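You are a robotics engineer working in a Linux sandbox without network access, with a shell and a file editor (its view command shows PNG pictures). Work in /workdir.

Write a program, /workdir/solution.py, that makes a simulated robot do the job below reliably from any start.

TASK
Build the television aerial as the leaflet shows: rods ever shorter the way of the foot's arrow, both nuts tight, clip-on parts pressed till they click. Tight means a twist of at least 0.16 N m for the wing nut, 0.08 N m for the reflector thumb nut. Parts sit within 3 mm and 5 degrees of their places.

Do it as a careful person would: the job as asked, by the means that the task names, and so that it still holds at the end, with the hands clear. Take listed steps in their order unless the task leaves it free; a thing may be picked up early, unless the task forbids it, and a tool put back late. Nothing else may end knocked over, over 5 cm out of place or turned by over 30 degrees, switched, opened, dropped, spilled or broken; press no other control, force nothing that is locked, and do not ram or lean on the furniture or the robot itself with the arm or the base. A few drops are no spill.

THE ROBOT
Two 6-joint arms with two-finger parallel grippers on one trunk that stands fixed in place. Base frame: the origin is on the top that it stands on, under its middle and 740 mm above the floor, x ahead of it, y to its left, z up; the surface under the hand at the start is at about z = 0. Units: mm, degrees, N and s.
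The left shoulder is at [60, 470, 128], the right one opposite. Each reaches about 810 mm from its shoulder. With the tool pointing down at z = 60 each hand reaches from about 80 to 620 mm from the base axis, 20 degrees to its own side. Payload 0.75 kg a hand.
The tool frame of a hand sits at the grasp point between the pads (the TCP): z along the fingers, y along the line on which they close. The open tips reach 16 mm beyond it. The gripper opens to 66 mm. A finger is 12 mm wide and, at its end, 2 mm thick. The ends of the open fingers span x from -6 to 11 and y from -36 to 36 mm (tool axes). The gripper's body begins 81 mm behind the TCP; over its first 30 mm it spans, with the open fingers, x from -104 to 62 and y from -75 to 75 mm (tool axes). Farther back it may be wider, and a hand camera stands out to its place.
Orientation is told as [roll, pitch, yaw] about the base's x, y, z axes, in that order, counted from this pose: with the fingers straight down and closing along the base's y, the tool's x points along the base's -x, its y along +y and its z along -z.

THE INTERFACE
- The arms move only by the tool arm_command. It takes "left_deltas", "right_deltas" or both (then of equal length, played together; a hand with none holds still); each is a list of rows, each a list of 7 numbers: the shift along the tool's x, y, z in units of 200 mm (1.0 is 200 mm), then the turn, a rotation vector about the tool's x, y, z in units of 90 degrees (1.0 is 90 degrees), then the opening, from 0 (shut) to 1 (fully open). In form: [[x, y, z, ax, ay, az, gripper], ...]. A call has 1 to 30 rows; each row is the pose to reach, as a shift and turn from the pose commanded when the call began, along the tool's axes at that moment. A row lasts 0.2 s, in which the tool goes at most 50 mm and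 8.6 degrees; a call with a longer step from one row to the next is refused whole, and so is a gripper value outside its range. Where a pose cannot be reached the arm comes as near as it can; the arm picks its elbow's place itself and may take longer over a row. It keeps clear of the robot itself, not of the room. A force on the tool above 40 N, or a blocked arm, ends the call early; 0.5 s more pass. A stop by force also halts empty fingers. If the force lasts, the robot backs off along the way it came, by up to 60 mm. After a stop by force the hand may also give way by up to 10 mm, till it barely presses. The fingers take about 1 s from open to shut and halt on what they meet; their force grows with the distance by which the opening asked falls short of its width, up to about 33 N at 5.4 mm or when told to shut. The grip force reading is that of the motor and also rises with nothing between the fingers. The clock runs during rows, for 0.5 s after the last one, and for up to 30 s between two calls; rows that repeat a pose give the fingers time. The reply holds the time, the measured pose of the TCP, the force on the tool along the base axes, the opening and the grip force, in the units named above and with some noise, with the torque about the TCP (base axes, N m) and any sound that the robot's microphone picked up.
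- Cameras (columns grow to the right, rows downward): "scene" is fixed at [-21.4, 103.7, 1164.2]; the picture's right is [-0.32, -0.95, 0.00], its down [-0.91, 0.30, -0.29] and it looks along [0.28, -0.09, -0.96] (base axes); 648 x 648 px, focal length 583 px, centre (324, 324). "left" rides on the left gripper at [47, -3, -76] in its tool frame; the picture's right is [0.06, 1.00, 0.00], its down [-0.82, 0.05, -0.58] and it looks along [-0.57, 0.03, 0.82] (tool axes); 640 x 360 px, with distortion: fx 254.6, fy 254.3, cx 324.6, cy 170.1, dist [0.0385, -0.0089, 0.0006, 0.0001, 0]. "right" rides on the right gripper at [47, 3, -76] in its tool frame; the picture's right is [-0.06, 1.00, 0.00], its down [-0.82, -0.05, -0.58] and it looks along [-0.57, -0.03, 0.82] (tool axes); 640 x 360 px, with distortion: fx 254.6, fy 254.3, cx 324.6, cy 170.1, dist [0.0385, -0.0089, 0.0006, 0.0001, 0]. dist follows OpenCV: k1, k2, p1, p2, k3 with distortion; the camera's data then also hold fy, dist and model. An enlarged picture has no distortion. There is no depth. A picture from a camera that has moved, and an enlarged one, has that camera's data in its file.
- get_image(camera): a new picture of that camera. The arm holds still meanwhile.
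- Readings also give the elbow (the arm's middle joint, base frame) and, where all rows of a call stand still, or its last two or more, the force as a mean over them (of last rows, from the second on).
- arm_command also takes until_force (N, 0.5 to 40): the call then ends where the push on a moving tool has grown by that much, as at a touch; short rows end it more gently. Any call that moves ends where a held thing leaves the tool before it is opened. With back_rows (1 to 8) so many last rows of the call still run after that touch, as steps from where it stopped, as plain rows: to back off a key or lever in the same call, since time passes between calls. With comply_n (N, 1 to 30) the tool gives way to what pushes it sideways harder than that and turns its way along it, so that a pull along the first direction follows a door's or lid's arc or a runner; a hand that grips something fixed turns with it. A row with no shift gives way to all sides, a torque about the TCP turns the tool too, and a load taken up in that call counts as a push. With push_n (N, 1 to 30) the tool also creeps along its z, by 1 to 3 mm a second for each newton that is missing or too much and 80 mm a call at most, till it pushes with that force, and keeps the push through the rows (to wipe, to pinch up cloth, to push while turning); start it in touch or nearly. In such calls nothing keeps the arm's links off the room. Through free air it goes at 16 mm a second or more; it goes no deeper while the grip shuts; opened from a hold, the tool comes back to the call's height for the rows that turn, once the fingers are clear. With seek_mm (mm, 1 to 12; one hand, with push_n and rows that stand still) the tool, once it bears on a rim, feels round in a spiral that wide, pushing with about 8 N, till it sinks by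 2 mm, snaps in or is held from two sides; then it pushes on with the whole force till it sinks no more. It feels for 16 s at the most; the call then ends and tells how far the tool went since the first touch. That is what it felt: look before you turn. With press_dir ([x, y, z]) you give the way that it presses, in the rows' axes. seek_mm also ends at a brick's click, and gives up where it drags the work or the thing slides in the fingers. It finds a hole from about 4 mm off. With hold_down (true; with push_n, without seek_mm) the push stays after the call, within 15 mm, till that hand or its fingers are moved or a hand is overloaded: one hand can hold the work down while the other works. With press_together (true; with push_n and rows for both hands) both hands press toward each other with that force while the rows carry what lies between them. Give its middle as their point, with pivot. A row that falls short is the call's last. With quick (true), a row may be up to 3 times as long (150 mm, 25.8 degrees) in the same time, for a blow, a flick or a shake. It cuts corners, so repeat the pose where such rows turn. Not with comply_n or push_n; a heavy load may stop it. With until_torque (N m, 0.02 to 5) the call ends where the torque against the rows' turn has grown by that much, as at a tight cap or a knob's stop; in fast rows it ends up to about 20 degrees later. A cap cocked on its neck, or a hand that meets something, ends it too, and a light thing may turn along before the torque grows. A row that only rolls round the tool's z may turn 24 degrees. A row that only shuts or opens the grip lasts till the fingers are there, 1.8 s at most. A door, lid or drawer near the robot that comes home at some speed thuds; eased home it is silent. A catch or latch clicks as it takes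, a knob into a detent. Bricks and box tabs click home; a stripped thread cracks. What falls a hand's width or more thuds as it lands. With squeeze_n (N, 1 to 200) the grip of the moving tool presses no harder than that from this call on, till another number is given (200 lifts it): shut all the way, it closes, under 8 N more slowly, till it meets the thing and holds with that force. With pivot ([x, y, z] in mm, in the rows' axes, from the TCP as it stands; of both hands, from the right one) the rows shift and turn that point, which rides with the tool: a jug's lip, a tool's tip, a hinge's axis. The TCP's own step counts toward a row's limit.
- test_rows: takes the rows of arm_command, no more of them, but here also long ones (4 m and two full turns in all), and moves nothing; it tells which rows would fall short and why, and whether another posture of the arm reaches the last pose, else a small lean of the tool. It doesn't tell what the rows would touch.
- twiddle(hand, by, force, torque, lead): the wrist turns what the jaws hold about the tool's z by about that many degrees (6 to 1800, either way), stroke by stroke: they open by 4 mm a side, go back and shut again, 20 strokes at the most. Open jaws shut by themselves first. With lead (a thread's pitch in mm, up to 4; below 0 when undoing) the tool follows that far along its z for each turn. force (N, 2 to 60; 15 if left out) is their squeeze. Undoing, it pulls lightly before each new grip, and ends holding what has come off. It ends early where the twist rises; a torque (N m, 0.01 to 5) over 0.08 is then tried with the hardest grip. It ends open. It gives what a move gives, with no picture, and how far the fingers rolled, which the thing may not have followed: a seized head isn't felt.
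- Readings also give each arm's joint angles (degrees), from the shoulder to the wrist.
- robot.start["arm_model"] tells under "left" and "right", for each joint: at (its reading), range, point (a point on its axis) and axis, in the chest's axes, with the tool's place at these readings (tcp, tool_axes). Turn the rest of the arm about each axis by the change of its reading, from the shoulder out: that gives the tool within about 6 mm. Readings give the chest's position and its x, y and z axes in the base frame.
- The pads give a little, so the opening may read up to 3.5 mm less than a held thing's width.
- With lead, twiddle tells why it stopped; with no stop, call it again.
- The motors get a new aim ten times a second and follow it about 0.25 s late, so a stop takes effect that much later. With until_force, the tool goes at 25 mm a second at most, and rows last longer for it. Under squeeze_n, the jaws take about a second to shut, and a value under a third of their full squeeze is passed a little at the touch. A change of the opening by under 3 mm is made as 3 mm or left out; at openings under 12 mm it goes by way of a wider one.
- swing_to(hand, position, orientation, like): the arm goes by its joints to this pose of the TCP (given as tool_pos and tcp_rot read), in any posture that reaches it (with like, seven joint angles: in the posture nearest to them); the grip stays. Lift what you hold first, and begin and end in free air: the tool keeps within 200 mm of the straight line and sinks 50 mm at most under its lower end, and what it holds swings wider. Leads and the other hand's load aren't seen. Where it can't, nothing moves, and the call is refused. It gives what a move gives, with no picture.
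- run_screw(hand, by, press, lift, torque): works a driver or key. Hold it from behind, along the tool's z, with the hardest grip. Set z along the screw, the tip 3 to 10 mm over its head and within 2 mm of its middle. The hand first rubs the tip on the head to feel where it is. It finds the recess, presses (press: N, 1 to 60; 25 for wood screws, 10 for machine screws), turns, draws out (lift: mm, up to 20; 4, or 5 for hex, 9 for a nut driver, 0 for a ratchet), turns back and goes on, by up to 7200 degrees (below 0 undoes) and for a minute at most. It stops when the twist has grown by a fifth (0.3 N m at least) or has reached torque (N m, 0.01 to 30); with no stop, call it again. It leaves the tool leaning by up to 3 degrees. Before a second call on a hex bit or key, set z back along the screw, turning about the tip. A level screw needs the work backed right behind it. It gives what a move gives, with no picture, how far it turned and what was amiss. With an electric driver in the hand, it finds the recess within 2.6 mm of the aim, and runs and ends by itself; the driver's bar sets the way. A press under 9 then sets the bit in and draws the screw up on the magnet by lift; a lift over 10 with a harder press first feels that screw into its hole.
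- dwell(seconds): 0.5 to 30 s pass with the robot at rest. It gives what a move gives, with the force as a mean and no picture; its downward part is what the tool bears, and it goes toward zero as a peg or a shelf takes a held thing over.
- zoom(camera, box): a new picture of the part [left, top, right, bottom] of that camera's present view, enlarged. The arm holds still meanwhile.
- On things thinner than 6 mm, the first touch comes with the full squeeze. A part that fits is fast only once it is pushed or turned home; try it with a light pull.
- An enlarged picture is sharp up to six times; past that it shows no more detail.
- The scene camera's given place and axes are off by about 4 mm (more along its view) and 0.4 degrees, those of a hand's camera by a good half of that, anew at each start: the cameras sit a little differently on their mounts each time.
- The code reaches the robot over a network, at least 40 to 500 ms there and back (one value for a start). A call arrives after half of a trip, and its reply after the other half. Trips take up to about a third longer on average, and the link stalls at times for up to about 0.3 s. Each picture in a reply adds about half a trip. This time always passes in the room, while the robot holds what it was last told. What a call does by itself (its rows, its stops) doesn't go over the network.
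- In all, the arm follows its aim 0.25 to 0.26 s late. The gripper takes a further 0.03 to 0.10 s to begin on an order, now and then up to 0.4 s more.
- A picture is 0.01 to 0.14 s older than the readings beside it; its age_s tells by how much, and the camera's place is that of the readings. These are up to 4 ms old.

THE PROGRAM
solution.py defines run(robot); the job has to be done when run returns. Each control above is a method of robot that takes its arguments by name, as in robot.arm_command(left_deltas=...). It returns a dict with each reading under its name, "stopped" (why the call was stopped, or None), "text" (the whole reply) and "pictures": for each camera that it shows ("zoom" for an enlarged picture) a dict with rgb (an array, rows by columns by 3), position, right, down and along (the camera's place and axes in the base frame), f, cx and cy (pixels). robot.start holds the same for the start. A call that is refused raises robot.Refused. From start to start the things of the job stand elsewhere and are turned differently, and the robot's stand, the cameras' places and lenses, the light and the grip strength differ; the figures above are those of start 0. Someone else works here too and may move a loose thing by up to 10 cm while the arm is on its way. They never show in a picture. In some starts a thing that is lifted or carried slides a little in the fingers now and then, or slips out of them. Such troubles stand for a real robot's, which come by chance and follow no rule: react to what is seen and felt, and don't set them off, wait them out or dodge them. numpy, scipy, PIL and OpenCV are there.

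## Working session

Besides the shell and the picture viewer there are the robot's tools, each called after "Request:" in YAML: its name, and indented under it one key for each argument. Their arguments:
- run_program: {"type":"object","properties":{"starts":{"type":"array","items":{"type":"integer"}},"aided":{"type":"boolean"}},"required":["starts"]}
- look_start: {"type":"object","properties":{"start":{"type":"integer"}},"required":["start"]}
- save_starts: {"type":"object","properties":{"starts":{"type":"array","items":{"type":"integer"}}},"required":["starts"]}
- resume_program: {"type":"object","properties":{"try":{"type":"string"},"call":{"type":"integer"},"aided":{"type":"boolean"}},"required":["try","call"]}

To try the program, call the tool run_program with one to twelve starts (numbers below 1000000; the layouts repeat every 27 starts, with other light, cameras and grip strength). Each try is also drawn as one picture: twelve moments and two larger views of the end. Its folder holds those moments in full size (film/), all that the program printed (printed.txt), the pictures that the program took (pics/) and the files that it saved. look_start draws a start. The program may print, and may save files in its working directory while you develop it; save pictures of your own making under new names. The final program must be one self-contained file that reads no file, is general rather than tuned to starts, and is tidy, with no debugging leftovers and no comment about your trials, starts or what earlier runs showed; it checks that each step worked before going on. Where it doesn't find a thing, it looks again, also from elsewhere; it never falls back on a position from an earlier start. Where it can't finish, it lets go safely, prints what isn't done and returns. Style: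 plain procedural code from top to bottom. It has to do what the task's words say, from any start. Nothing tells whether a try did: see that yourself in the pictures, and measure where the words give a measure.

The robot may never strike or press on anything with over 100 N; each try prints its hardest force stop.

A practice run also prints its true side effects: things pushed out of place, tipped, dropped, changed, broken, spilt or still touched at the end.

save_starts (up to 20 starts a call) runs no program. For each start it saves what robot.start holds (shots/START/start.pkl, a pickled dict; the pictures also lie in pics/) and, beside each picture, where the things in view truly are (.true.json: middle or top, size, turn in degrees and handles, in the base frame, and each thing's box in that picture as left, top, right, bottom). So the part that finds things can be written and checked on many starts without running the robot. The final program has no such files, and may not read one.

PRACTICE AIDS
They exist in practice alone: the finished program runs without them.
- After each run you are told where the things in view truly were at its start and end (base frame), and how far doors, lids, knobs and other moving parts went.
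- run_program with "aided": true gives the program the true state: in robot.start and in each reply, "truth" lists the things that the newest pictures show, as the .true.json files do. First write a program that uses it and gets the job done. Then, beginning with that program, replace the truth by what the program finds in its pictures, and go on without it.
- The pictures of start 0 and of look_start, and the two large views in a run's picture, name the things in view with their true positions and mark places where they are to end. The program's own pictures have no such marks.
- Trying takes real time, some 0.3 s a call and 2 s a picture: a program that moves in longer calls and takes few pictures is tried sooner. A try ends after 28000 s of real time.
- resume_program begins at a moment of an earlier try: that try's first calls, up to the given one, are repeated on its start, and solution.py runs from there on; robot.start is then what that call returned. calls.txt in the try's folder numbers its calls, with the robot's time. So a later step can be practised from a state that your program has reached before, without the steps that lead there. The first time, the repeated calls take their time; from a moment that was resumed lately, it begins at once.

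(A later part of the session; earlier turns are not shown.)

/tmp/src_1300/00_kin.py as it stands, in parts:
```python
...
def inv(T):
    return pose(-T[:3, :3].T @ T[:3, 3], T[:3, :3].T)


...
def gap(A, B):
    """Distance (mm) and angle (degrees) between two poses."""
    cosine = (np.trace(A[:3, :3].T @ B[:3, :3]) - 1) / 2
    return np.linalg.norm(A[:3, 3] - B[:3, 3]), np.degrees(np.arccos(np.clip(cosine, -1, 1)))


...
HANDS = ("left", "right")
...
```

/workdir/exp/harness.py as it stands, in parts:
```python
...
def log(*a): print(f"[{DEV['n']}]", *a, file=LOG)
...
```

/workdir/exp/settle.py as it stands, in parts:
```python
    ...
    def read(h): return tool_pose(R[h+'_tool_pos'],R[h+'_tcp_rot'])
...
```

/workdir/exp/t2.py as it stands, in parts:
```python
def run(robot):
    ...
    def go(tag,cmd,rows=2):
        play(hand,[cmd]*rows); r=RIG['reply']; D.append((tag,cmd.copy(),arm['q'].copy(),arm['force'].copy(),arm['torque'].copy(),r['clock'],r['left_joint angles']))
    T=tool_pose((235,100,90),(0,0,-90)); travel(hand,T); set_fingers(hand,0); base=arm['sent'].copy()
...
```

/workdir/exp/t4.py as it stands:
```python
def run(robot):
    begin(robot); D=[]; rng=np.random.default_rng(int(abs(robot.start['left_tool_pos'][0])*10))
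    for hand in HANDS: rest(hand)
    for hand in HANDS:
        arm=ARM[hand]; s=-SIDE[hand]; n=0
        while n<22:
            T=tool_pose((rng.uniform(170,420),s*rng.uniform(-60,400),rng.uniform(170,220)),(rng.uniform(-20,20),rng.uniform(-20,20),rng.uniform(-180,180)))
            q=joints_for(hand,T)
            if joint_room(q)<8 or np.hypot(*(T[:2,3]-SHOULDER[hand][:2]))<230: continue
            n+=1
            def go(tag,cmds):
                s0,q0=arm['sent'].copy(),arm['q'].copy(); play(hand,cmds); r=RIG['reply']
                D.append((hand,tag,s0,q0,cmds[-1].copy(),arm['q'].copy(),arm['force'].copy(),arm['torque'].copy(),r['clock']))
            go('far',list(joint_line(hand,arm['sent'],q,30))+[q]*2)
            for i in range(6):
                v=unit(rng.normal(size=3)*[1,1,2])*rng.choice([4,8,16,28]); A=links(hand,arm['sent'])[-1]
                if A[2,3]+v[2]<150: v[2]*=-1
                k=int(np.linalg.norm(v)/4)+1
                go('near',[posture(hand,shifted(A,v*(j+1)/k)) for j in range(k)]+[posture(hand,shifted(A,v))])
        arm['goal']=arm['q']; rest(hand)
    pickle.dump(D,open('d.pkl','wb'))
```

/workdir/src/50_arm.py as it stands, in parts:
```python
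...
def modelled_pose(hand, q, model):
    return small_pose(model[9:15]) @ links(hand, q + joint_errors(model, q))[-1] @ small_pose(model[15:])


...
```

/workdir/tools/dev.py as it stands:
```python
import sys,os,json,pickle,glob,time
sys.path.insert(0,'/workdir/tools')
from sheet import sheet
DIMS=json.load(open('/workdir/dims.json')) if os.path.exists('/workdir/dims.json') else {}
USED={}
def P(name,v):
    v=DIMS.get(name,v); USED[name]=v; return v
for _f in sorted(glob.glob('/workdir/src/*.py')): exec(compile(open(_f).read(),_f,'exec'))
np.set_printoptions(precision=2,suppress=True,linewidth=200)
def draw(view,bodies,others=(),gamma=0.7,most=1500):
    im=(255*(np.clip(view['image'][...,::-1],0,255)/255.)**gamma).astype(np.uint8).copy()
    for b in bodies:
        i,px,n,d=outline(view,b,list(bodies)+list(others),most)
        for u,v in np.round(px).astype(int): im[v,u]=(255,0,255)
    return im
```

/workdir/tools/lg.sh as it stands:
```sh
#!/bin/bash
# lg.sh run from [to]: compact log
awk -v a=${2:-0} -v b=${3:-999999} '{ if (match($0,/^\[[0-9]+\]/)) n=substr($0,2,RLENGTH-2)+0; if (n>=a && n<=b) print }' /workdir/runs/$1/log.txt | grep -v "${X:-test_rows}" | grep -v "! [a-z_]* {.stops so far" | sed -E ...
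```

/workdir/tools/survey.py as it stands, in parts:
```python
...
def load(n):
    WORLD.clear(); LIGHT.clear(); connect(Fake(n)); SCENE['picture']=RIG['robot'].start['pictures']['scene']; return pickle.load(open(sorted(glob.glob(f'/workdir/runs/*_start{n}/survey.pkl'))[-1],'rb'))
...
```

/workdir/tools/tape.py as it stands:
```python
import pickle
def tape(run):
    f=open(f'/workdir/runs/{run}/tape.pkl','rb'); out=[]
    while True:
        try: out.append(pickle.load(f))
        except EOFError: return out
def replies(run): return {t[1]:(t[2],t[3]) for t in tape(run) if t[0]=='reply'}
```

```bash
cd /workdir; W=220 tools/lg.sh 046_start59 1177 1530 | grep -v "settle\|explored" | cut -c1-220; python - <<'E'
import sys; sys.path.insert(0,'tools')
from replay import *
r=replies('046_start59')
for n in range(836,883):
    d=r[n][1]
    if d and 'left_tool_pos' in d: print(n,d['left_tool_pos'],d['left_tcp_rot'],d['left_wrist_force'],d['left_grip_width'],d['left_joint angles'])
E
```

```text
[1177] observe Q0.76 left d[-5.5 -1.19 0.13]/0.7 right d[-0.5 -0.16 -0.59]/0.4 foot:0.76x511 clamp:0.91x129 boom:0.72x970 mast:0.76x195 wing nut:0.79x179 reflector:0.84x1574 thumb nut:0.80x628 moved [-0.51 0.41 0.08]/3.2
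[1177] observe Q0.75 left d[-0.13 -0.54 0.71]/0.2 right d[-0.11 -0.79 1.06]/0.3 foot:0.81x508 clamp:0.95x129 boom:0.72x974 mast:0.78x196 wing nut:0.80x180 reflector:0.85x1577 thumb nut:0.78x628 moved [-0.24 -0.57 0.43]/0
[1177] SEAT thumb nut False [-0.75 0.06 -0.2 ] [ 0.32 -0.01 -0. ] 0.78
[1177] < do_step TROUBLE the thumb nut is not tight
[1177] FAILED thumb nut the thumb nut is not tight
[1177] checkpoint fail5
[1177] > do_step thumb nut 4
[1177] > take_stock
[1188] AERIAL moved [2.3 1. ] 0.35
[1188] > turn_nut thumb nut 360 32 16 200 0.2
[1188] > reach_part thumb nut 32
[1199] observe Q0.78 60/78 left d[-1.13 -5.75 2.3 ]/0.5 right d[ 0.56 -1.3 -1.86]/0.5 foot:0.78x651 clamp:0.94x139 boom:0.78x854 mast:0.65x199 wing nut:0.68x87 reflector:0.94x1345 thumb nut:0.81x628 
[1201] < reach_part left
[1212] twist 0.09 0.17 0.23 0.29 pad [355.8 108. 140.5]
[1212] > let_go left 23
[1214] < turn_nut 0.23
[1218] observe Q0.80 left d[ 0.23 -1.19 -1. ]/0.3 right d[ 1.45 0.2 -0.4 ]/0.2 foot:0.85x647 clamp:0.82x232 boom:0.83x1054 mast:0.77x319 wing nut:0.77x289 reflector:0.90x1471 thumb nut:0.83x630 moved [ 0.99 0.18 -0.78]/2
[1218] observe Q0.81 left d[-0.57 -0.63 0.21]/0.2 right d[-0.53 -0.76 -0.02]/0.2 foot:0.85x643 clamp:0.83x232 boom:0.80x1055 mast:0.79x319 wing nut:0.77x289 reflector:0.90x1470 thumb nut:0.82x630 moved [-0.43 -0.52 0.24]
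[1218] SEAT thumb nut False [-0.22 0.17 -0.31] [0.09 0.15 0. ] 0.82
[1218] checkpoint thumb nut
[1218] > do_step dipole 0
[1218] > inspect dipole
[1225] observe Q0.55 20/46/9/55 left d[-4.05 -5.76 0.71]/1.4 dipole:0.55x2000 moved [-10.65 2.52 1.9 ]/2.0
[1225] recognise dipole {'score': 1.05, 'support': 0.64, 'colour': 0.72, 'shown': 1.0} off [ 15.2 179.4]
[1225] observe Q0.73 left d[-0.3 -1.48 1.64]/0.3 dipole:0.73x1976 moved [-0.76 -0.73 -0.19]/0.7
[1225] < inspect True
[1225] > plan dipole True
[1225] < plan leg(left w38/50 at [363. 254. 20.] lean 1 up 1.0 out 40 q31 -> left w38/50 at [357. 57. 131.] lean 1 up 1.0 out 1 q39 last True)
[1225] > pick_up dipole left w38/50 at [363. 254. 20.] lean 1 up 1.0 out 40 q31
[1231] observe Q0.59 48/46/37/59 left d[-10.13 -0.56 2.44]/1.6 dipole:0.59x2000 moved [ 0.73 -0.98 -0.07]/2.9
[1238] observe Q0.79 left d[-2.7 -2.53 -2.63]/0.6 dipole:0.79x857 
[1238] grip [1.54 0.05 1.98] [ 0.64 -2.28 -0.15] width 36.9
[1247] > lower_into_place left 0 4.0
[1251] observe Q0.16 12/14/16/16 left d[ 0.3 -1.33 -1.12]/1.5 right d[ 3.16 -5.17 2.19]/0.5 foot:0.13x436 clamp:0.59x422 boom:0.44x1296 mast:0.64x233 wing nut:0.46x506 dipole:0.53x1731 reflector:0.49x995 thumb nut:0.39x5
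[1251] grip [1.35 0.13 2.94] [ 2. -2.39 -0.05] width 36.9
[1257] observe Q0.15 11/15/14/15 left d[-0.73 -0.12 2.59]/0.8 right d[-3.04 -0.91 -0.81]/0.8 foot:0.37x584 clamp:0.48x280 boom:0.43x1445 mast:0.63x356 wing nut:0.53x407 dipole:0.57x1809 reflector:0.51x1039 thumb nut:0.42
[1257] grip [1.45 0.08 2.09] [ 0.54 -2.91 -0.08] width 36.9
[1264] observe Q0.17 18/17/16/16 left d[0.41 0.92 1.47]/0.8 right d[ 2.07 2.13 -1.08]/0.7 foot:0.31x690 clamp:0.45x255 boom:0.55x1443 mast:0.63x331 wing nut:0.09x266 dipole:0.64x1721 reflector:0.51x942 thumb nut:0.34x453
[1264] grip [1.47 0.09 1.91] [ 0.33 -3.01 -0.07] width 36.9
[1271] observe Q0.18 15/15/18/16 left d[-0.52 1.36 -0.78]/1.1 right d[-1.24 -0.28 -1.03]/0.3 foot:0.33x593 clamp:0.38x208 boom:0.50x1478 mast:0.52x160 wing nut:0.50x455 dipole:0.54x1589 reflector:0.54x1091 thumb nut:0.43
[1271] grip [1.47 0.06 1.93] [ 0.48 -3.03 -0.07] width 36.9
[1277] observe Q0.20 20/17/19/17 left d[-1.23 -1.1 -0.21]/0.8 right d[-0.91 0.35 -0.06]/0.2 foot:0.35x694 clamp:0.57x408 boom:0.61x1568 mast:0.46x186 wing nut:0.52x538 dipole:0.63x1844 reflector:0.56x1221 thumb nut:0.43x
[1277] grip [1.43 0.08 1.85] [ 0.53 -3.34 -0.05] width 36.9
[1279] < lower_into_place TROUBLE the dipole and its place are not to be made out
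[1279] < do_step TROUBLE the dipole and its place are not to be made out
[1279] FAILED dipole the dipole and its place are not to be made out
[1279] checkpoint fail6
[1279] > put_down left left w38/50 at [364. 253. 20.] lean 1 up 1.0 out 40 q31
[1283] > let_go left 50
[1285] > do_step dipole 1
[1285] > take_stock
[1296] AERIAL moved [9.7 1.8] 0.37
[1296] > inspect dipole
[1303] observe Q0.32 27/29/26/32 left d[ 2.34 -1.59 -1.35]/1.0 dipole:0.32x2000 moved [-12.94 -4.38 0.8 ]/6.2
[1303] recognise dipole {'score': 1.0, 'support': 0.53, 'colour': 0.9, 'shown': 0.99} off [ 16.2 179.4]
[1303] observe Q0.78 left d[-0.18 0.05 0.72]/0.2 dipole:0.78x1998 moved [-1.27 1.65 3.09]/3.4
[1303] < inspect True
[1303] > plan dipole True
[1303] < plan leg(left w38/50 at [347. 253. 28.] lean 16 up 1.0 out 40 q32 -> left w38/50 at [357. 57. 131.] lean 1 up 1.0 out 1 q33 last True)
[1303] > pick_up dipole left w38/50 at [347. 253. 28.] lean 16 up 1.0 out 40 q32
[1309] observe Q0.75 left d[3.02 0.14 0.31]/0.8 dipole:0.75x2000 moved [ 0.25 -3.56 -2.57]/1.4
[1316] observe Q0.86 left d[ 0.51 -0.44 0.65]/0.3 dipole:0.86x861 
[1316] grip [2.28 0.15 1.34] [-0.16 -0.1 0.27] width 36.9
[1321] > lower_into_place left 0 4.0
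[1325] observe Q0.81 left d[0.99 1.98 3.82]/0.7 right d[-2.94 -1.9 -1.99]/0.8 foot:0.70x301 clamp:0.91x146 boom:0.76x1413 mast:0.72x87 wing nut:0.80x156 dipole:0.85x1652 reflector:0.91x1170 thumb nut:0.83x610 
[1325] grip [3.44 0.07 5.58] [ 0.19 -0.47 0. ] width 36.9
[1329] observe Q0.79 left d[-0.3 -0.34 -0.18]/0.1 right d[-0.41 -0.21 -0.1 ]/0.0 foot:0.83x297 clamp:0.79x127 boom:0.75x1430 mast:0.60x77 wing nut:0.87x118 dipole:0.85x1684 reflector:0.87x1188 thumb nut:0.80x610 
[1329] grip [3.44 0.08 5.56] [ 0.16 -0.54 0.01] width 36.9
[1331] offset dipole [ 0.67 -0.21 1.69] [0.02 0.25 0.03]
[1335] observe Q0.79 left d[ 1.27 0.16 -0.35]/0.4 right d[ 0.64 -0.97 0.02]/0.2 foot:0.73x468 clamp:0.89x254 boom:0.83x811 mast:0.69x289 wing nut:0.85x307 dipole:0.83x1757 reflector:0.81x879 thumb nut:0.86x320 
[1335] grip [3.48 0.06 5.67] [ 0.38 -0.19 0.1 ] width 36.9
[1335] offset dipole [0.08 0.12 1.37] [0.78 0.09 0.06]
[1335] > press left dipole
[1336] press F [-3.7 5.1 7.1] z [356.8 56.7 148.7] w 36.9
[1337] press F [ 1.4 -3.7 17.4] z [357.2 56.4 148.3] w 36.9
[1338] press F [-0.9 -0.2 19. ] z [357.2 56.4 148.2] w 36.9
[1339] press F [ 0.6 -2.1 24.8] z [357.6 56.3 147.7] w 36.9
[1340] ! arm_command {'heard': 'snap'}
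[1340] press F [-5.3 5.1 21.6] z [357.2 56.6 146.4] w 36.9
[1341] press F [-3. 5. -1.7] z [357.3 56.8 146.9] w 36.9
[1341] > let_go left 50
[1347] observe Q0.77 left d[-1.21 -1.62 1.21]/0.3 right d[-0.07 -1.04 0.95]/0.2 foot:0.67x669 clamp:0.82x282 boom:0.81x952 mast:0.67x309 wing nut:0.82x430 dipole:0.84x1862 reflector:0.78x1318 thumb nut:0.84x429 moved [-0
[1347] observe Q0.78 left d[ 0.01 0.06 -0.01]/0.0 right d[-0.01 0.06 0.03]/0.0 foot:0.70x670 clamp:0.82x282 boom:0.81x952 mast:0.67x310 wing nut:0.83x430 dipole:0.85x1862 reflector:0.79x1326 thumb nut:0.84x429 moved [-0.
[1347] SEAT dipole False [ 0.05 -0.05 0.01] [-0.19 -0.29 0.04] 0.85
[1347] checkpoint dipole
[1347] > do_step balun 0
[1347] > inspect balun
[1353] observe Q0.77 left d[-0.43 -0.81 4.62]/0.7 balun:0.77x1000 moved [ 4.45 -1.39 0.91]/4.5
[1353] recognise balun {'score': 0.92, 'support': 0.84, 'colour': 0.41, 'shown': 1.0} off [5.5 4.5]
[1353] observe Q0.74 left d[-0.62 -0.29 -0.89]/0.3 balun:0.74x1000 moved [-1.25 0.31 -0.24]/0.5
[1353] < inspect True
[1353] > plan balun True
[1353] < plan leg(left w9.4/21 at [410. 171. 8.] lean 30 up 1.0 out 52 q38 -> left w9.4/21 at [353. 55. 139.] lean 31 up 1.0 out 1 q40 last True)
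[1353] > pick_up balun left w9.4/21 at [410. 171. 8.] lean 30 up 1.0 out 52 q38
[1358] observe Q0.83 left d[-0.55 1.66 2.79]/0.7 balun:0.83x938 moved [-0.02 -0.06 0.03]/0.3
[1364] observe Q0.94 left d[-0.84 0.71 -1.22]/0.4 balun:0.94x328 
[1364] grip [0.92 0.1 1.37] [0.1 0.28 0.05] width 7.8
[1369] > lower_into_place left 180 4.0
[1373] observe Q0.73 27/73 left d[-5.97 5.14 0.06]/2.2 right d[ 2.22 -5.47 1.41]/0.5 foot:0.69x612 boom:0.81x446 balun:0.86x1328 dipole:0.75x1781 reflector:0.77x776 thumb nut:0.79x306 
[1373] grip [ 0.88 -0. 1.43] [ 0.07 0.49 -0.04] width 7.8
[1375] offset balun [-1.96 1.2 16.87] [0.35 0.95 0.44]
[1379] observe Q0.78 left d[ 0.74 -1.06 0.43]/0.3 right d[ 0.71 -1.87 1.14]/0.1 foot:0.76x399 boom:0.75x581 mast:1.00x19 balun:0.85x1336 dipole:0.75x1344 reflector:0.81x670 thumb nut:0.90x366 
[1379] grip [0.8 0.1 1.03] [-1.18 -0.82 -0.21] width 8.1
[1379] offset balun [-0.6 1.39 16.95] [ 1.55 -0.66 -0.07]
[1381] offset balun [-0.78 -1.38 16.69] [-0.5 0.41 -0.19]
[1385] observe Q0.75 left d[ 0.53 -0.16 -0.02]/0.2 right d[ 0.63 -0.25 -0.41]/0.2 foot:0.84x422 boom:0.77x549 mast:1.00x31 balun:0.81x1324 dipole:0.70x1402 reflector:0.79x661 thumb nut:0.89x391 
[1385] grip [ 0.61 -0.02 1.17] [ 0.72 -1.99 -0.28] width 7.8
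[1385] offset balun [-0.26 -2.08 16.61] [-2.31 -0.65 0.84]
[1387] offset balun [-1.8 -0.67 16.93] [-0.21 0.82 -0.05]
[1391] observe Q0.79 left d[ 0.02 0.07 -0.2 ]/0.2 right d[0.03 0.27 0.03]/0.1 foot:0.82x399 boom:0.77x594 mast:1.00x42 balun:0.81x1324 dipole:0.75x1296 reflector:0.81x656 thumb nut:0.89x383 
[1391] grip [0.7 0.02 1. ] [ 0.44 -1.92 -0.31] width 7.8
[1391] offset balun [-1.89 -0.53 16.96] [ 0.2 0.86 -0.14]
[1393] offset balun [-1.08 -0.73 16.91] [-0.36 0.95 -0.13]
[1397] observe Q0.73 left d[-0.26 0.33 -1.85]/0.2 right d[-0.7 0.05 -1.41]/0.2 foot:0.70x420 boom:0.76x574 mast:1.00x37 balun:0.83x1314 dipole:0.72x1367 reflector:0.79x665 thumb nut:0.90x387 
[1397] grip [ 0.76 -0.06 0.66] [ 1.37 -3.45 -0.75] width 7.8
[1397] offset balun [-0.27 -1.13 17.02] [-1.15 -0.78 0.73]
[1403] observe Q0.75 left d[ 0.63 -2.28 3.84]/0.5 right d[ 1.35 -1.26 1.48]/0.5 foot:0.83x428 boom:0.76x690 mast:0.74x180 balun:0.82x1318 dipole:0.76x1312 reflector:0.85x567 
[1403] grip [0.45 0.04 1.32] [ 1.53 -3.45 -1.01] width 7.8
[1405] offset balun [-1.03 -1.18 18.68] [-0.32 1.04 0.31]
[1409] observe Q0.70 70/70 left d[ 0.11 1.78 -2.49]/0.3 right d[-0.51 0.83 -0.17]/0.3 foot:0.76x366 boom:0.80x554 mast:0.02x46 balun:0.81x1312 dipole:0.74x1342 reflector:0.77x672 thumb nut:0.87x404 
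[1409] grip [ 0.53 -0.05 0.9 ] [ 1.37 -4.81 -1.6 ] width 7.8
[1409] offset balun [ 0.56 -1.78 17.43] [ 0.11 -1.04 0.74]
[1411] offset balun [-2.09 0.16 17.73] [-0.13 0.79 0.45]
[1415] observe Q0.75 left d[ 0.33 0.55 -0.31]/0.1 right d[-0.03 0.71 -0.15]/0.0 foot:0.79x443 boom:0.79x610 mast:0.85x90 balun:0.84x1338 dipole:0.74x1303 reflector:0.75x649 thumb nut:0.90x392 
[1415] grip [0.41 0. 0.95] [ 0.86 -5.88 -2.42] width 7.8
[1415] offset balun [-1.55 0.29 17.39] [0.89 0.06 0.81]
[1417] offset balun [-0.87 0.89 17.29] [0.1 0.88 0.37]
[1421] observe Q0.75 left d[-0.22 -0.67 0.39]/0.3 right d[-0.55 -0.65 0.49]/0.2 foot:0.78x448 boom:0.78x609 mast:0.92x94 balun:0.79x1346 dipole:0.75x1329 reflector:0.77x655 thumb nut:0.89x407 
[1421] grip [ 0.14 -0.04 0.78] [ 0.98 -6.9 -3.29] width 8.1
[1421] offset balun [-0.16 0.76 17.26] [ 0.41 -0.4 1.19]
[1423] offset balun [ 0.47 0.62 10.55] [-0.18 0.25 0.19]
[1423] offset balun [ 0.47 0.62 10.55] [-0.18 0.25 0.19]
[1424] offset balun [0.26 0.38 5.17] [-0.17 0.19 0.17]
[1424] offset balun [0.26 0.38 5.17] [-0.17 0.19 0.17]
[1425] offset balun [-0.63 0.15 5.91] [-0.05 0.74 0.1 ]
[1429] observe Q0.73 left d[ 0.78 0.13 -1.05]/0.3 right d[ 0.36 -0.2 -0.71]/0.1 foot:0.79x471 boom:0.78x547 mast:1.00x55 balun:0.78x860 dipole:0.78x1461 reflector:0.80x548 thumb nut:0.88x292 
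[1429] grip [ 0.42 -0.06 0.76] [ 1.5 -7.63 -3.09] width 7.8
[1429] offset balun [-0.31 -0.37 5.6 ] [-0.64 0.22 0.4 ]
[1431] offset balun [ 0.44 -0.24 5.62] [-0.07 0.7 0.03]
[1435] observe Q0.77 left d[ 0.26 -0.32 0.28]/0.1 right d[0.03 0.01 0.04]/0.1 foot:0.82x413 boom:0.78x556 mast:1.00x58 balun:0.81x866 dipole:0.77x1483 reflector:0.84x545 thumb nut:0.85x253 
[1435] grip [ 0.37 -0.06 1.02] [ 1.74 -7.47 -2.97] width 7.8
[1435] offset balun [-0.02 -0.57 5.5 ] [-0.36 0.8 0.1 ]
[1437] offset balun [ 0.18 -0.36 5.16] [-0.15 0.66 0.31]
[1441] observe Q0.73 left d[-0.01 -0.16 0.39]/0.1 right d[ 0.06 -0.17 0.14]/0.1 foot:0.76x413 boom:0.79x547 mast:1.00x55 balun:0.78x872 dipole:0.76x1478 reflector:0.80x545 thumb nut:0.88x251 
[1441] grip [ 0.34 -0.09 1.1 ] [ 1.98 -7.17 -2.9 ] width 7.8
[1441] offset balun [ 0.11 -0.38 5.42] [-0.31 0.85 0.37]
[1443] offset balun [-0.74 -0.41 6. ] [-0.17 0.84 0.34]
[1447] observe Q0.75 left d[-0.08 0.31 -0.58]/0.1 right d[-0.03 0.14 -0.18]/0.0 foot:0.78x391 boom:0.82x549 mast:1.00x65 balun:0.80x872 dipole:0.75x1474 reflector:0.79x548 thumb nut:0.88x265 
[1447] grip [ 0.44 -0.09 0.87] [ 2.08 -7.06 -2.82] width 7.8
[1447] offset balun [-0.42 -0.38 5.77] [-0.29 1.07 0.36]
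[1449] offset balun [ 0.78 -0.26 4.6 ] [-0.08 0.75 0.46]
[1453] observe Q0.74 left d[-0.13 0.21 0.43]/0.1 right d[-0.14 0.31 0.16]/0.1 foot:0.78x390 boom:0.79x541 mast:0.98x51 balun:0.79x840 dipole:0.77x1493 reflector:0.80x542 thumb nut:0.82x252 
[1453] grip [ 0.5 -0.12 1.08] [ 2.37 -5.99 -2.8 ] width 7.8
[1453] offset balun [ 0.27 -0.23 4.76] [-0.24 1.7 0.64]
[1455] offset balun [0.68 0.56 4.01] [-0.3 0.55 0.14]
[1459] observe Q0.74 left d[-0.06 0.03 0.09]/0.1 right d[0.08 0.01 0. ]/0.0 foot:0.82x393 boom:0.79x539 mast:1.00x44 balun:0.75x824 dipole:0.76x1498 reflector:0.79x541 thumb nut:0.83x270 
[1459] grip [ 0.52 -0.11 1.09] [ 2.42 -5.59 -2.9 ] width 7.8
[1459] offset balun [0.49 0.55 4.1 ] [-0.2 0.96 0.13]
[1461] offset balun [-0.32 -0.88 3.83] [-0.32 0.41 0.2 ]
[1465] observe Q0.76 left d[-0.16 -0.11 0.49]/0.1 right d[-0.09 -0.13 0.19]/0.0 foot:0.79x375 boom:0.81x541 mast:1.00x44 balun:0.79x794 dipole:0.75x1483 reflector:0.82x528 thumb nut:0.81x230 
[1465] grip [ 0.54 -0.1 1.04] [ 2.23 -5.63 -2.99] width 7.8
[1465] offset balun [-0.36 -0.56 4.22] [-0.25 0.38 0.14]
[1467] offset balun [ 0.47 -0.35 4.1 ] [-0.22 0.7 0.23]
[1471] observe Q0.78 left d[-0.29 -0.33 -0.43]/0.2 right d[-0.28 -0.53 -0.23]/0.1 foot:0.84x375 boom:0.82x530 mast:1.00x43 balun:0.82x774 dipole:0.77x1503 reflector:0.82x535 thumb nut:0.79x243 
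[1471] grip [ 0.61 -0.11 1.12] [ 2.55 -4.88 -2.86] width 7.8
[1471] offset balun [ 0.22 -0.5 3.73] [-0.61 1.52 0.44]
[1471] > let_go left 21.4
[1477] observe Q0.75 left d[0.03 0.43 0.09]/0.2 right d[ 0.66 1.26 -0.08]/0.2 foot:0.80x473 boom:0.81x603 mast:0.86x36 balun:0.76x1262 dipole:0.74x1784 reflector:0.78x734 thumb nut:0.87x384 moved [0.77 1.34 0.14]/1.0
[1477] observe Q0.75 left d[ 0. 0.16 -0.01]/0.0 right d[-0.01 0.15 -0.02]/0.0 foot:0.82x475 boom:0.81x603 mast:0.86x36 balun:0.75x1262 dipole:0.74x1783 reflector:0.78x731 thumb nut:0.86x384 moved [0. 0.13 0.02]/0.1
[1477] SEAT balun False [-0.48 0.36 0.16] [-0.31 0.53 0.24] 0.75
[1477] checkpoint balun
[1477] > do_step lid 0
[1477] > inspect lid
[1482] observe Q0.90 29/90 left d[-2.17 1.69 2.87]/1.6 lid:0.90x704 moved [8.69 0.61 3.76]/1.8
[1482] recognise lid {'score': 1.27, 'support': 0.93, 'colour': 0.86, 'shown': 1.0} off [9.6 2.2]
[1482] observe Q0.87 left d[ 0.36 -0.13 3.06]/0.8 lid:0.87x972 moved [-1.47 -1.23 -0.56]/2.4
[1482] < inspect True
[1482] > plan lid True
[1482] < plan leg(left w49.1/61 at [324. 187. 16.] lean 10 up 1.0 out 40 q33 -> left w49.1/61 at [357. 51. 158.] lean 11 up 1.0 out 1 q24 last True)
[1482] > pick_up lid left w49.1/61 at [324. 187. 16.] lean 10 up 1.0 out 40 q33
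[1486] observe Q1.00 29/100 left d[-3.63 -5.33 1.3 ]/1.9 lid:1.00x624 moved [ -4.8 -15.52 -0.26]/0.8
[1486] < pick_up TROUBLE the lid does not lie as it did
[1486] < do_step TROUBLE the lid does not lie as it did
[1486] FAILED lid the lid does not lie as it did
[1486] checkpoint fail7
[1486] > do_step lid 1
[1486] > take_stock
[1496] AERIAL moved [6.8 0.9] 0.41
[1496] > inspect lid
[1501] observe Q0.88 left d[0.32 2.62 3.16]/1.7 lid:0.88x972 moved [1.65 9.47 0.5 ]/2.6
[1501] recognise lid {'score': 1.21, 'support': 0.91, 'colour': 0.88, 'shown': 1.0} off [9.9 3.1]
[1501] observe Q0.88 left d[-0.72 -1.75 0.78]/0.8 lid:0.88x972 moved [-0.44 -4.16 -0.44]/1.4
[1501] < inspect True
[1501] > plan lid True
[1501] < plan leg(left w49.1/61 at [326. 193. 16.] lean 10 up 1.0 out 40 q36 -> left w49.1/61 at [357. 57. 156.] lean 11 up 1.0 out 1 q26 last True)
[1501] > pick_up lid left w49.1/61 at [326. 193. 16.] lean 10 up 1.0 out 40 q36
[1507] observe Q1.00 19/28/9/100 left d[-3.25 -9.2 1.72]/2.0 lid:1.00x624 moved [ -6.42 -24.31 -0.99]/2.8
[1507] < pick_up TROUBLE the lid does not lie as it did
[1507] < do_step TROUBLE the lid does not lie as it did
[1507] FAILED lid the lid does not lie as it did
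[1507] checkpoint fail8
[1507] > do_step lid 2
[1507] > take_stock
[1514] AERIAL moved [0. 0.] 0.41
[1514] > inspect lid
[1520] observe Q0.87 left d[0.9 2.23 2.71]/1.8 lid:0.87x972 moved [ 0.29 3.86 -0.23]/1.0
[1520] recognise lid {'score': 1.22, 'support': 0.94, 'colour': 0.87, 'shown': 1.0} off [4.1 1.8]
[1520] observe Q0.88 left d[-0.92 -1.68 0.91]/0.9 lid:0.88x972 moved [-0.65 -4.63 -0.39]/1.7
[1520] < inspect True
[1520] > plan lid True
[1520] < plan leg(left w49.1/61 at [326. 192. 16.] lean 10 up 1.0 out 56 q36 -> left w49.1/61 at [357. 57. 156.] lean 11 up 1.0 out 1 q26 last True)
[1520] > pick_up lid left w49.1/61 at [326. 192. 16.] lean 10 up 1.0 out 56 q36
[1526] observe Q1.00 20/25/17/100 left d[-3.62 -8.91 1.96]/1.9 lid:1.00x624 moved [ -6.41 -23.91 -1.07]/2.7
[1526] < pick_up TROUBLE the lid does not lie as it did
[1526] < do_step TROUBLE the lid does not lie as it did
[1526] FAILED lid the lid does not lie as it did
[1526] checkpoint fail9
[1526] checkpoint end
[1526] cpu 352
837 [364.9, 82.9, 158.4] [10.9, 7.3, -43.1] [0.4, 0.1, -0.5] 22.6 [55.5, 36.1, 0.0, 50.6, -9.4, 102.7, 10.3]
838 [366.0, 83.9, 158.5] [10.9, 7.3, -43.0] [-1.6, 3.6, -0.5] 16.4 [55.3, 36.1, 0.0, 50.6, -9.4, 102.7, 10.3]
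839 [355.0, 83.5, 156.9] [-8.5, 9.0, -124.2] [-0.4, 2.1, -4.3] 15.6 [54.8, 36.1, 0.0, 50.7, -5.5, 104.3, -69.6]
840 [350.9, 81.8, 157.0] [-8.9, 9.0, -124.7] [-0.2, 0.3, -1.1] 22.6 [55.3, 36.1, 0.0, 50.6, -5.4, 104.7, -69.6]
841 [365.2, 84.1, 157.9] [11.1, 7.6, -43.3] [1.6, -3.1, 1.4] 22.6 [55.4, 36.1, 0.0, 50.6, -9.5, 102.9, 10.0]
842 [363.1, 82.2, 158.4] [10.9, 7.5, -43.3] [-2.1, 2.2, -0.7] 16.1 [55.7, 36.1, 0.0, 50.5, -9.3, 102.9, 10.3]
843 [351.7, 80.6, 155.9] [-8.5, 8.8, -124.8] [3.1, -3.9, -0.6] 15.6 [55.3, 36.2, 0.0, 50.8, -5.4, 104.1, -69.7]
844 [351.4, 81.8, 156.2] [-8.8, 9.1, -124.8] [1.2, -3.2, -0.4] 22.6 [55.3, 36.1, 0.0, 50.8, -5.6, 104.5, -69.7]
845 [365.0, 84.2, 158.6] [10.9, 7.6, -43.2] [-0.5, -1.9, 0.5] 22.6 [55.3, 36.1, 0.0, 50.5, -9.3, 103.0, 10.1]
846 [363.1, 82.3, 158.7] [11.1, 7.5, -43.3] [0.5, -2.2, -0.8] 16.4 [55.7, 36.1, 0.0, 50.5, -9.4, 103.0, 10.3]
847 [351.8, 80.6, 156.8] [-8.5, 8.8, -125.0] [0.3, 0.3, -1.3] 15.9 [55.3, 36.1, 0.0, 50.7, -5.4, 104.2, -69.9]
848 [351.2, 81.9, 157.1] [-8.8, 9.1, -124.6] [2.0, -1.8, 0.2] 22.9 [55.3, 36.1, 0.0, 50.7, -5.5, 104.7, -69.5]
849 [364.6, 84.6, 158.0] [11.0, 7.8, -43.4] [-1.9, 2.1, -0.9] 22.9 [55.4, 36.1, 0.0, 50.7, -9.4, 103.0, 9.8]
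850 [362.2, 82.6, 159.8] [11.1, 7.7, -43.3] [-0.6, 0.3, -0.1] 16.6 [55.8, 36.1, 0.0, 50.3, -9.5, 103.3, 10.3]
851 [352.1, 80.6, 158.9] [-8.3, 9.0, -124.7] [0.2, 1.1, -1.2] 15.6 [55.4, 36.1, 0.0, 50.3, -5.6, 104.5, -69.7]
852 [350.7, 82.6, 159.5] [-9.0, 9.3, -124.9] [-1.2, 2.4, -1.8] 22.6 [55.4, 36.1, 0.0, 50.3, -5.7, 105.2, -69.8]
853 [364.8, 84.2, 158.6] [11.1, 7.7, -43.3] [0.7, -1.7, 0.6] 22.6 [55.4, 36.1, 0.0, 50.6, -9.5, 103.1, 10.0]
854 [362.5, 82.6, 158.6] [11.2, 7.6, -43.1] [1.8, -5.0, -0.6] 16.4 [55.8, 36.1, 0.0, 50.5, -9.5, 103.1, 10.5]
855 [352.4, 81.9, 155.8] [-8.6, 8.9, -124.7] [1.6, -2.3, -0.7] 15.6 [55.2, 36.1, 0.0, 50.9, -5.4, 104.2, -69.7]
856 [351.7, 83.4, 156.5] [-9.1, 9.3, -124.7] [2.7, -3.1, 0.3] 22.6 [55.2, 36.1, 0.0, 50.9, -5.6, 104.7, -69.7]
857 [363.8, 85.2, 158.5] [11.2, 8.1, -43.1] [1.4, -1.7, 0.9] 22.6 [55.4, 36.1, 0.0, 50.7, -9.5, 103.4, 10.1]
858 [362.2, 82.9, 158.3] [11.3, 7.7, -43.4] [-2.5, 1.1, 1.0] 16.6 [55.8, 36.1, 0.0, 50.7, -9.6, 103.1, 10.2]
859 [352.3, 81.3, 157.4] [-8.4, 9.2, -125.0] [2.3, -1.4, -0.7] 16.1 [55.4, 36.1, 0.0, 50.6, -5.8, 104.4, -69.9]
860 [350.9, 83.3, 158.0] [-9.1, 9.5, -124.8] [0.9, -1.7, 0.3] 23.1 [55.4, 36.1, 0.0, 50.6, -5.8, 105.1, -69.7]
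861 [363.9, 85.3, 158.4] [11.3, 8.0, -43.2] [-1.8, 2.4, -3.0] 23.4 [55.5, 36.1, 0.0, 50.7, -9.6, 103.3, 10.1]
862 [361.6, 83.5, 159.0] [11.4, 8.0, -43.2] [-1.2, -1.1, 0.6] 16.6 [55.8, 36.1, 0.0, 50.5, -9.6, 103.5, 10.4]
863 [352.7, 81.9, 157.2] [-8.5, 9.3, -124.9] [5.2, -7.0, 0.2] 15.6 [55.3, 36.1, 0.0, 50.7, -5.8, 104.4, -69.9]
864 [350.8, 84.4, 157.8] [-9.3, 9.6, -124.9] [0.6, -1.1, -1.5] 22.9 [55.3, 36.1, 0.0, 50.7, -5.8, 105.2, -69.8]
865 [363.9, 85.0, 157.9] [11.5, 8.0, -43.4] [2.1, -3.9, 1.0] 22.9 [55.6, 36.1, 0.0, 50.7, -9.8, 103.2, 10.0]
866 [363.9, 85.1, 158.0] [11.6, 7.9, -42.9] [0.5, -0.7, 0.3] 22.9 [55.6, 36.1, 0.0, 50.7, -9.9, 103.2, 10.5]
867 [363.9, 85.1, 158.0] [11.6, 7.9, -42.9] [2.4, -3.6, -0.4] 22.9 [55.6, 36.1, 0.0, 50.8, -9.9, 103.2, 10.5]
868 [363.7, 85.0, 158.0] [11.6, 7.8, -42.9] [-2.0, 2.7, -2.0] 22.6 [55.6, 36.1, 0.0, 50.8, -9.8, 103.2, 10.5]
869 [363.2, 85.4, 158.6] [11.8, 8.1, -43.0] [0.9, -4.1, 1.9] 22.9 [55.7, 36.1, 0.0, 50.7, -10.0, 103.5, 10.3]
870 [363.2, 85.4, 158.6] [11.8, 8.0, -43.0] [-2.3, 0.3, -1.7] 22.9 [55.7, 36.1, 0.0, 50.7, -10.0, 103.5, 10.4]
871 [363.1, 85.3, 158.8] [11.8, 8.2, -42.9] [-0.8, -1.0, 0.2] 22.6 [55.7, 36.2, 0.0, 50.4, -10.0, 103.8, 10.4]
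872 [361.0, 83.8, 159.6] [11.7, 8.2, -43.0] [-4.2, 2.9, 0.4] 16.6 [56.0, 36.2, 0.0, 50.2, -9.9, 103.9, 10.5]
873 [352.1, 82.1, 156.8] [-8.8, 9.3, -124.9] [0.2, 0.2, -3.8] 15.9 [55.3, 36.2, 0.0, 50.6, -5.8, 104.7, -69.8]
874 [351.5, 85.1, 157.4] [-9.4, 10.1, -124.7] [4.4, -6.3, 2.1] 22.9 [55.3, 36.3, 0.0, 50.5, -6.2, 105.6, -69.6]
875 [363.1, 86.0, 156.7] [11.7, 8.5, -43.2] [-1.6, 2.1, -2.3] 22.9 [55.6, 36.2, 0.0, 50.9, -9.9, 103.5, 10.1]
876 [363.2, 86.1, 156.9] [11.8, 8.4, -43.0] [-1.7, -0.3, -2.6] 22.9 [55.6, 36.2, 0.0, 50.9, -9.9, 103.5, 10.3]
877 [363.8, 85.2, 158.6] [11.8, 8.1, -43.0] [2.6, -4.8, 1.2] 22.9 [55.7, 36.2, 0.0, 50.4, -10.0, 103.7, 10.3]
878 [363.5, 85.1, 158.7] [11.8, 8.1, -43.0] [-4.4, 4.1, -2.7] 22.9 [55.7, 36.2, 0.0, 50.5, -10.0, 103.7, 10.4]
879 [362.8, 86.1, 158.6] [12.0, 8.3, -42.9] [-4.5, 4.7, -4.6] 23.1 [55.7, 36.2, 0.0, 50.6, -10.1, 103.8, 10.4]
880 [363.2, 85.6, 158.7] [12.0, 8.2, -43.0] [-0.3, -3.2, 0.9] 22.9 [55.7, 36.2, 0.0, 50.6, -10.2, 103.7, 10.3]
881 [363.0, 85.7, 158.8] [12.0, 8.2, -43.1] [-4.9, 2.8, -4.6] 23.1 [55.7, 36.2, 0.0, 50.6, -10.1, 103.7, 10.3]
882 [366.3, 74.2, 206.0] [12.1, 7.9, -42.8] [-4.6, 6.7, -4.1] 22.9 [56.2, 44.0, 0.0, 27.2, -11.4, 118.9, 7.9]
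```

```bash
cd /workdir; cat > /tmp/c.py <<'E'
import sys,re; sys.path.insert(0,'tools')
from replay import *
for f in sorted(glob.glob('runs/04[46]*/ck_survey.pkl')):
    d=pickle.load(open(f,'rb')); run=f.split('/')[1]; L=open(f'runs/{run}/log.txt').read()
    for h in HANDS:
        a=d['arm'][h]; res=[]
        for c in a['samples']:
            e=inv(c['T'])@modelled_pose(h,c['q'],a['model'])@a['mount']; res.append(gap(e,np.eye(4)))
        res=np.array(res); ds=np.array([[np.linalg.norm([float(x) for x in m[0].split()]),float(m[1])] for m in re.findall(h+r' d\[(.*?)\]/([0-9.]+)',L)])
        print(run,h[0],len(a['samples']),'res %.1f %.2f'%tuple(res.max(0)),'corr p90 %.1f %.2f'%tuple(np.percentile(ds,90,axis=0)),'joint',a['model'][:6].round(1),'stand',a['model'][9:15].round(1),'tool',a['model'][15:].round(1))
E
python /tmp/c.py
```

```text
044_start30 l 5 res 2.9 0.57 corr p90 2.0 0.50 joint [ 0.6  0.   0.  -0.9 -3.2  2.9] stand [-6.5 -3.9 -0.4  0.1 -0.   0. ] tool [ 0.4  0.1 -0.8 -0.1  0.  -0. ]
044_start30 r 5 res 2.5 0.30 corr p90 2.5 0.37 joint [-1.  -0.6  0.2  2.3  1.6 -1.1] stand [ 6.  -5.7  0.6 -0.1  0.1  0. ] tool [ 0.7 -1.1  1.2  0.1 -0.1 -0. ]
044_start32 l 5 res 1.2 0.30 corr p90 1.9 0.31 joint [-0.3  0.4 -0.4  0.9  3.7 -1.9] stand [ 5.6 -1.3  0.4  0.  -0.1 -0. ] tool [ 0.4 -0.4 -0.3 -0.1 -0.   0. ]
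044_start32 r 5 res 1.9 0.45 corr p90 1.9 0.43 joint [-0.2 -0.2  0.3  1.  -3.  -0.3] stand [-14.5  -3.4  -0.2  -0.1   0.1  -0.1] tool [ 0.5  0.2 -1.2  0.2  0.  -0. ]
044_start36 l 5 res 1.1 0.25 corr p90 1.9 0.59 joint [-1.4 -0.  -0.2  4.4 -4.3  3.2] stand [-18.9  -2.    0.1  -0.1  -0.    0.2] tool [ 0.1  0.1 -0.7  0.   0.1 -0. ]
044_start36 r 5 res 0.9 0.17 corr p90 1.7 0.40 joint [ 1.   0.2  0.1 -2.1 -0.   3.4] stand [ 1.2 -4.6  0.3 -0.2 -0.2  0. ] tool [ 0.3 -0.1 -0.7  0.2 -0.1  0. ]
044_start38 l 5 res 17.7 3.44 corr p90 3.6 0.60 joint [-0.3  1.2 -1.5  1.8  0.7 -1.9] stand [ 2.4  5.8  0.6 -0.   0.  -0. ] tool [ 1.5 -1.9 -1.3  0.  -0.   0. ]
044_start38 r 5 res 0.7 0.13 corr p90 2.4 0.50 joint [ 0.4 -0.   0.3 -0.9  2.   2.9] stand [12.8 -2.6  0.4 -0.1  0.1  0.1] tool [ 0.3  0.1 -0.9  0.2 -0.1  0. ]
044_start42 l 5 res 1.2 0.36 corr p90 2.2 0.60 joint [ 1.  -0.5  0.5 -3.6 -0.   1. ] stand [ 1.4 -7.3 -0.2  0.3  0.1 -0. ] tool [ 0.7  0.2 -0.1 -0.1 -0.2 -0. ]
044_start42 r 5 res 0.9 0.16 corr p90 1.5 0.30 joint [ 0.2  0.1 -0.3  0.5 -0.3 -1.3] stand [ 2.6 -5.6 -0.3 -0.1  0.   0. ] tool [ 0.4  0.1 -0.4  0.3  0.  -0. ]
044_start43 l 4 res 5.2 0.87 corr p90 3.6 0.50 joint [ 0.2 -1.1  0.8  0.2 -1.1 -0.9] stand [ 1.2 -1.9 -1.2  0.1  0.1 -0. ] tool [ 0.3  0.7  0.5 -0.2  0.   0. ]
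044_start43 r 5 res 1.3 0.37 corr p90 2.1 0.50 joint [-1.4 -0.5  0.7  4.   0.1  1.7] stand [ 4.2 -3.6  0.4 -0.2  0.3  0. ] tool [ 0.8 -0.  -2.6 -0.   0.1  0. ]
044_start54 l 5 res 1.5 0.25 corr p90 1.6 0.40 joint [ 0.5 -0.4  0.1 -2.4  0.5  0.1] stand [-1.   1.8  0.1  0.1  0.3  0. ] tool [ 0.8 -0.8  0.6 -0.2 -0.1 -0. ]
044_start54 r 5 res 2.3 0.50 corr p90 2.0 0.40 joint [-0.6 -0.7  0.1  2.1 -2.   2.2] stand [-7.1  1.3  0.5 -0.3  0.5 -0.1] tool [ 0.9  0.8  0.8  0.1 -0.1  0. ]
044_start58 l 5 res 0.7 0.22 corr p90 1.7 0.40 joint [-0.4 -0.7 -0.1  2.4  2.1  3.2] stand [ 8.3  3.9  0.1 -0.1  0.3 -0.1] tool [ 0.9 -0.1 -0.8 -0.1 -0.  -0. ]
044_start58 r 5 res 1.8 0.33 corr p90 2.0 0.60 joint [-1.1 -0.3 -0.1  3.  -2.1 -1.5] stand [-8.  -0.4 -0.6 -0.1  0.1 -0.1] tool [ 0.4 -0.1 -1.4  0.4 -0.1 -0. ]
044_start60 l 5 res 1.2 0.33 corr p90 2.1 0.34 joint [ 0.5 -0.1 -0.1 -1.4 -0.3 -1.5] stand [-0.2 -6.5  0.3  0.1  0.2 -0. ] tool [ 0.4  0.2 -0.7 -0.1 -0.1  0. ]
044_start60 r 5 res 1.2 0.16 corr p90 1.6 0.40 joint [-0.2  0.2 -0.1  0.8  1.3  0.6] stand [ 5.1 -7.2  0.1  0.   0.   0. ] tool [ 0.6  0.1 -0.8  0.2 -0.1  0. ]
044_start67 l 5 res 3.5 0.67 corr p90 1.8 0.40 joint [-0.3  0.2 -0.1  0.3  1.7  0.5] stand [ 9.2  0.2 -0.5  0.1 -0.  -0.1] tool [ 0.8 -1.   0.1 -0.1 -0.1 -0. ]
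044_start67 r 5 res 1.6 0.40 corr p90 1.5 0.30 joint [-0.7 -0.3  0.   2.1 -1.8 -0. ] stand [-1.  -2.9 -0.2 -0.   0.1 -0. ] tool [ 0.8 -0.4 -0.8  0.1 -0.1 -0. ]
044_start71 l 5 res 1.6 0.26 corr p90 2.4 0.50 joint [ 0.6  0.3  0.1 -1.6  0.7 -1.3] stand [ 4.1  2.9  0.   0.1 -0.3 -0. ] tool [ 0.4  0.1  0.5 -0.1  0.1  0. ]
044_start71 r 5 res 3.4 0.54 corr p90 2.6 0.50 joint [-1.1  0.5 -0.   3.4  3.6 -0.6] stand [12.8 -0.3  0.9 -0.   0.1  0.1] tool [ 0.6  1.8 -2.5  0.3 -0.2 -0. ]
046_start28 l 5 res 1.4 0.19 corr p90 1.8 0.40 joint [-0.6 -0.4 -0.1  2.6  0.6 -2.6] stand [ 3.4  4.  -0.4  0.1  0.2 -0. ] tool [ 0.3 -0.2 -0.5 -0.1 -0.   0. ]
046_start28 r 5 res 1.3 0.20 corr p90 1.6 0.30 joint [ 0.   0.1  0.2 -0.3 -2.5 -0.1] stand [-7.9  2.   0.  -0.   0.1 -0.1] tool [ 0.6  0.1 -2.1  0.1 -0.  -0. ]
046_start29 l 5 res 2.2 0.32 corr p90 2.9 0.60 joint [-0.2  0.4  0.1  0.2  1.2 -2.2] stand [ 4.   6.4  0.6  0.1  0.1 -0. ] tool [ 1.5 -0.4 -2.  -0.2 -0.1  0. ]
046_start29 r 5 res 1.8 0.50 corr p90 2.4 0.50 joint [-0.7 -0.5 -0.2  3.1  1.6  1.4] stand [ 4.8  2.8 -0.5 -0.   0.2  0. ] tool [ 0.6 -0.5  0.2 -0.   0.   0. ]
046_start34 l 5 res 2.4 0.40 corr p90 1.5 0.30 joint [-0.2 -0.3  0.   1.6 -2.  -3.2] stand [ 1.9 -4.9 -0.7  0.   0.2 -0. ] tool [ 0.2 -0.5 -0.4 -0.2 -0.   0. ]
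046_start34 r 5 res 1.5 0.30 corr p90 1.3 0.50 joint [-0.5 -0.3  0.1  0.9  0.8  1. ] stand [ 7.2 -7.3 -0.8 -0.1  0.1  0. ] tool [ 0.6  0.2  0.1  0.3 -0.   0. ]
046_start35 l 5 res 0.5 0.12 corr p90 1.5 0.31 joint [ 0.1 -0.3  0.2  0.1  0.8 -1.6] stand [ 6.7  1.9 -0.3  0.   0.  -0.1] tool [ 0.3 -0.6 -0.3 -0.3 -0.1  0. ]
046_start35 r 5 res 2.0 0.35 corr p90 1.5 0.30 joint [ 0.1  0.3 -0.  -0.5 -1.9  0.4] stand [-4.7  2.3  0.2 -0.  -0.  -0. ] tool [ 0.7  0.  -1.9  0.1 -0.1  0. ]
046_start37 l 5 res 1.3 0.19 corr p90 1.9 0.49 joint [ 0.3  0.1  0.8 -0.6  1.6 -4.2] stand [ 6.9  0.6  0.1  0.1 -0.1 -0.1] tool [ 0.7 -0.8 -2.2  0.  -0.   0. ]
046_start37 r 5 res 0.8 0.12 corr p90 2.0 0.40 joint [-0.1 -0.3 -0.1  0.7  0.6 -0.2] stand [-1.9 -2.  -0.1 -0.1  0.1 -0. ] tool [ 0.5  0.1 -0.1  0.2  0.1 -0. ]
046_start39 l 5 res 1.6 0.25 corr p90 2.0 0.60 joint [ 1.2 -0.3  0.6 -4.2 -4.6 -7.8] stand [-14.2  -3.3  -0.4   0.3   0.2   0.1] tool [-0.   0.  -0.9  0.  -0.1  0. ]
046_start39 r 5 res 1.2 0.23 corr p90 1.8 0.45 joint [ 0.2 -0.2 -0.   0.7  2.4 -0.6] stand [10.1 -2.  -0.1 -0.1 -0.   0.1] tool [ 0.7  0.3 -0.3  0.2  0.1 -0. ]
046_start41 l 5 res 2.7 0.65 corr p90 1.5 0.40 joint [ 0.5 -0.1  0.1 -0.4 -0.5 -1.4] stand [ 3.1 -0.6  0.4  0.1  0.2 -0. ] tool [ 0.6  0.1 -0.   0.  -0.   0. ]
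046_start41 r 5 res 4.9 1.23 corr p90 1.8 0.40 joint [-2.3 -0.6 -0.1  6.5 -0.2  3.4] stand [-2.1 -7.2  0.1  0.1  0.3 -0.1] tool [0.5 0.7 0.  0.  0.1 0. ]
046_start45 l 5 res 0.8 0.24 corr p90 1.8 0.40 joint [-0.7 -0.3 -0.1  3.5 -2.2 -4.4] stand [-0.4  5.4  0.3 -0.1  0.1  0. ] tool [ 0.3 -0.1 -0.3 -0.1  0.   0. ]
046_start45 r 5 res 0.8 0.13 corr p90 2.3 0.40 joint [-0.7  0.3 -0.3  0.5 -0.5 -1.8] stand [-0.9  3.1 -0.2  0.   0.1 -0. ] tool [ 0.2  0.9 -1.5  0.  -0.1 -0. ]
046_start46 l 5 res 2.0 0.21 corr p90 1.7 0.40 joint [-0.6 -0.1  0.4  0.7  0.5  0.2] stand [ 2.6  8.4 -0.2 -0.  -0.1 -0. ] tool [ 0.7 -0.9 -0.5 -0.2 -0.  -0. ]
046_start46 r 5 res 4.3 0.94 corr p90 2.7 0.53 joint [-0.6 -0.3  0.4  4.1  2.3 -2.7] stand [14.2  4.9  0.1 -0.   0.   0.1] tool [ 1.1 -0.3 -1.3  0.  -0.2 -0. ]
046_start59 l 4 res 11.3 2.26 corr p90 6.9 1.56 joint [-1.   1.9 -2.  -0.1  4.1 -2.7] stand [ 8.9  2.1 -1.2  0.   0.  -0.1] tool [ 9.7 -0.7  0.2  0.7 -0.5  0. ]
046_start59 r 5 res 3.1 0.54 corr p90 3.0 0.60 joint [-0.6  0.1 -0.3  0.6 -2.9 -0.2] stand [-11.6   5.5   0.2  -0.2   0.   -0.1] tool [ 0.1  0.6  0.4  0.2  0.1 -0. ]
046_start63 l 5 res 1.2 0.26 corr p90 1.7 0.50 joint [-1.1  0.1 -0.1  4.4 -4.3  3.3] stand [-13.8   6.2   0.2  -0.2  -0.1   0.1] tool [ 0.4 -0.  -1.  -0.2  0.1 -0. ]
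046_start63 r 5 res 1.1 0.26 corr p90 1.9 0.50 joint [ 0.7  0.4 -0.2 -2.   0.3  3.3] stand [ 0.6  3.5 -0.  -0.1 -0.3  0. ] tool [ 0.3 -0.6 -0.1  0.   0.   0. ]
046_start98 l 5 res 1.2 0.25 corr p90 2.1 0.50 joint [ 0.7  0.3  0.2 -1.6  0.7 -1.3] stand [ 3.6  5.4  0.6  0.1 -0.2 -0. ] tool [ 1.5 -0.4  0.4 -0.1  0.   0. ]
046_start98 r 5 res 1.8 0.19 corr p90 2.3 0.60 joint [-1.1 -0.1  0.3  3.2  3.4 -0.5] stand [ 9.9  3.9 -0.4 -0.   0.1  0.1] tool [ 1.4  0.3 -4.   0.  -0.1 -0. ]
```

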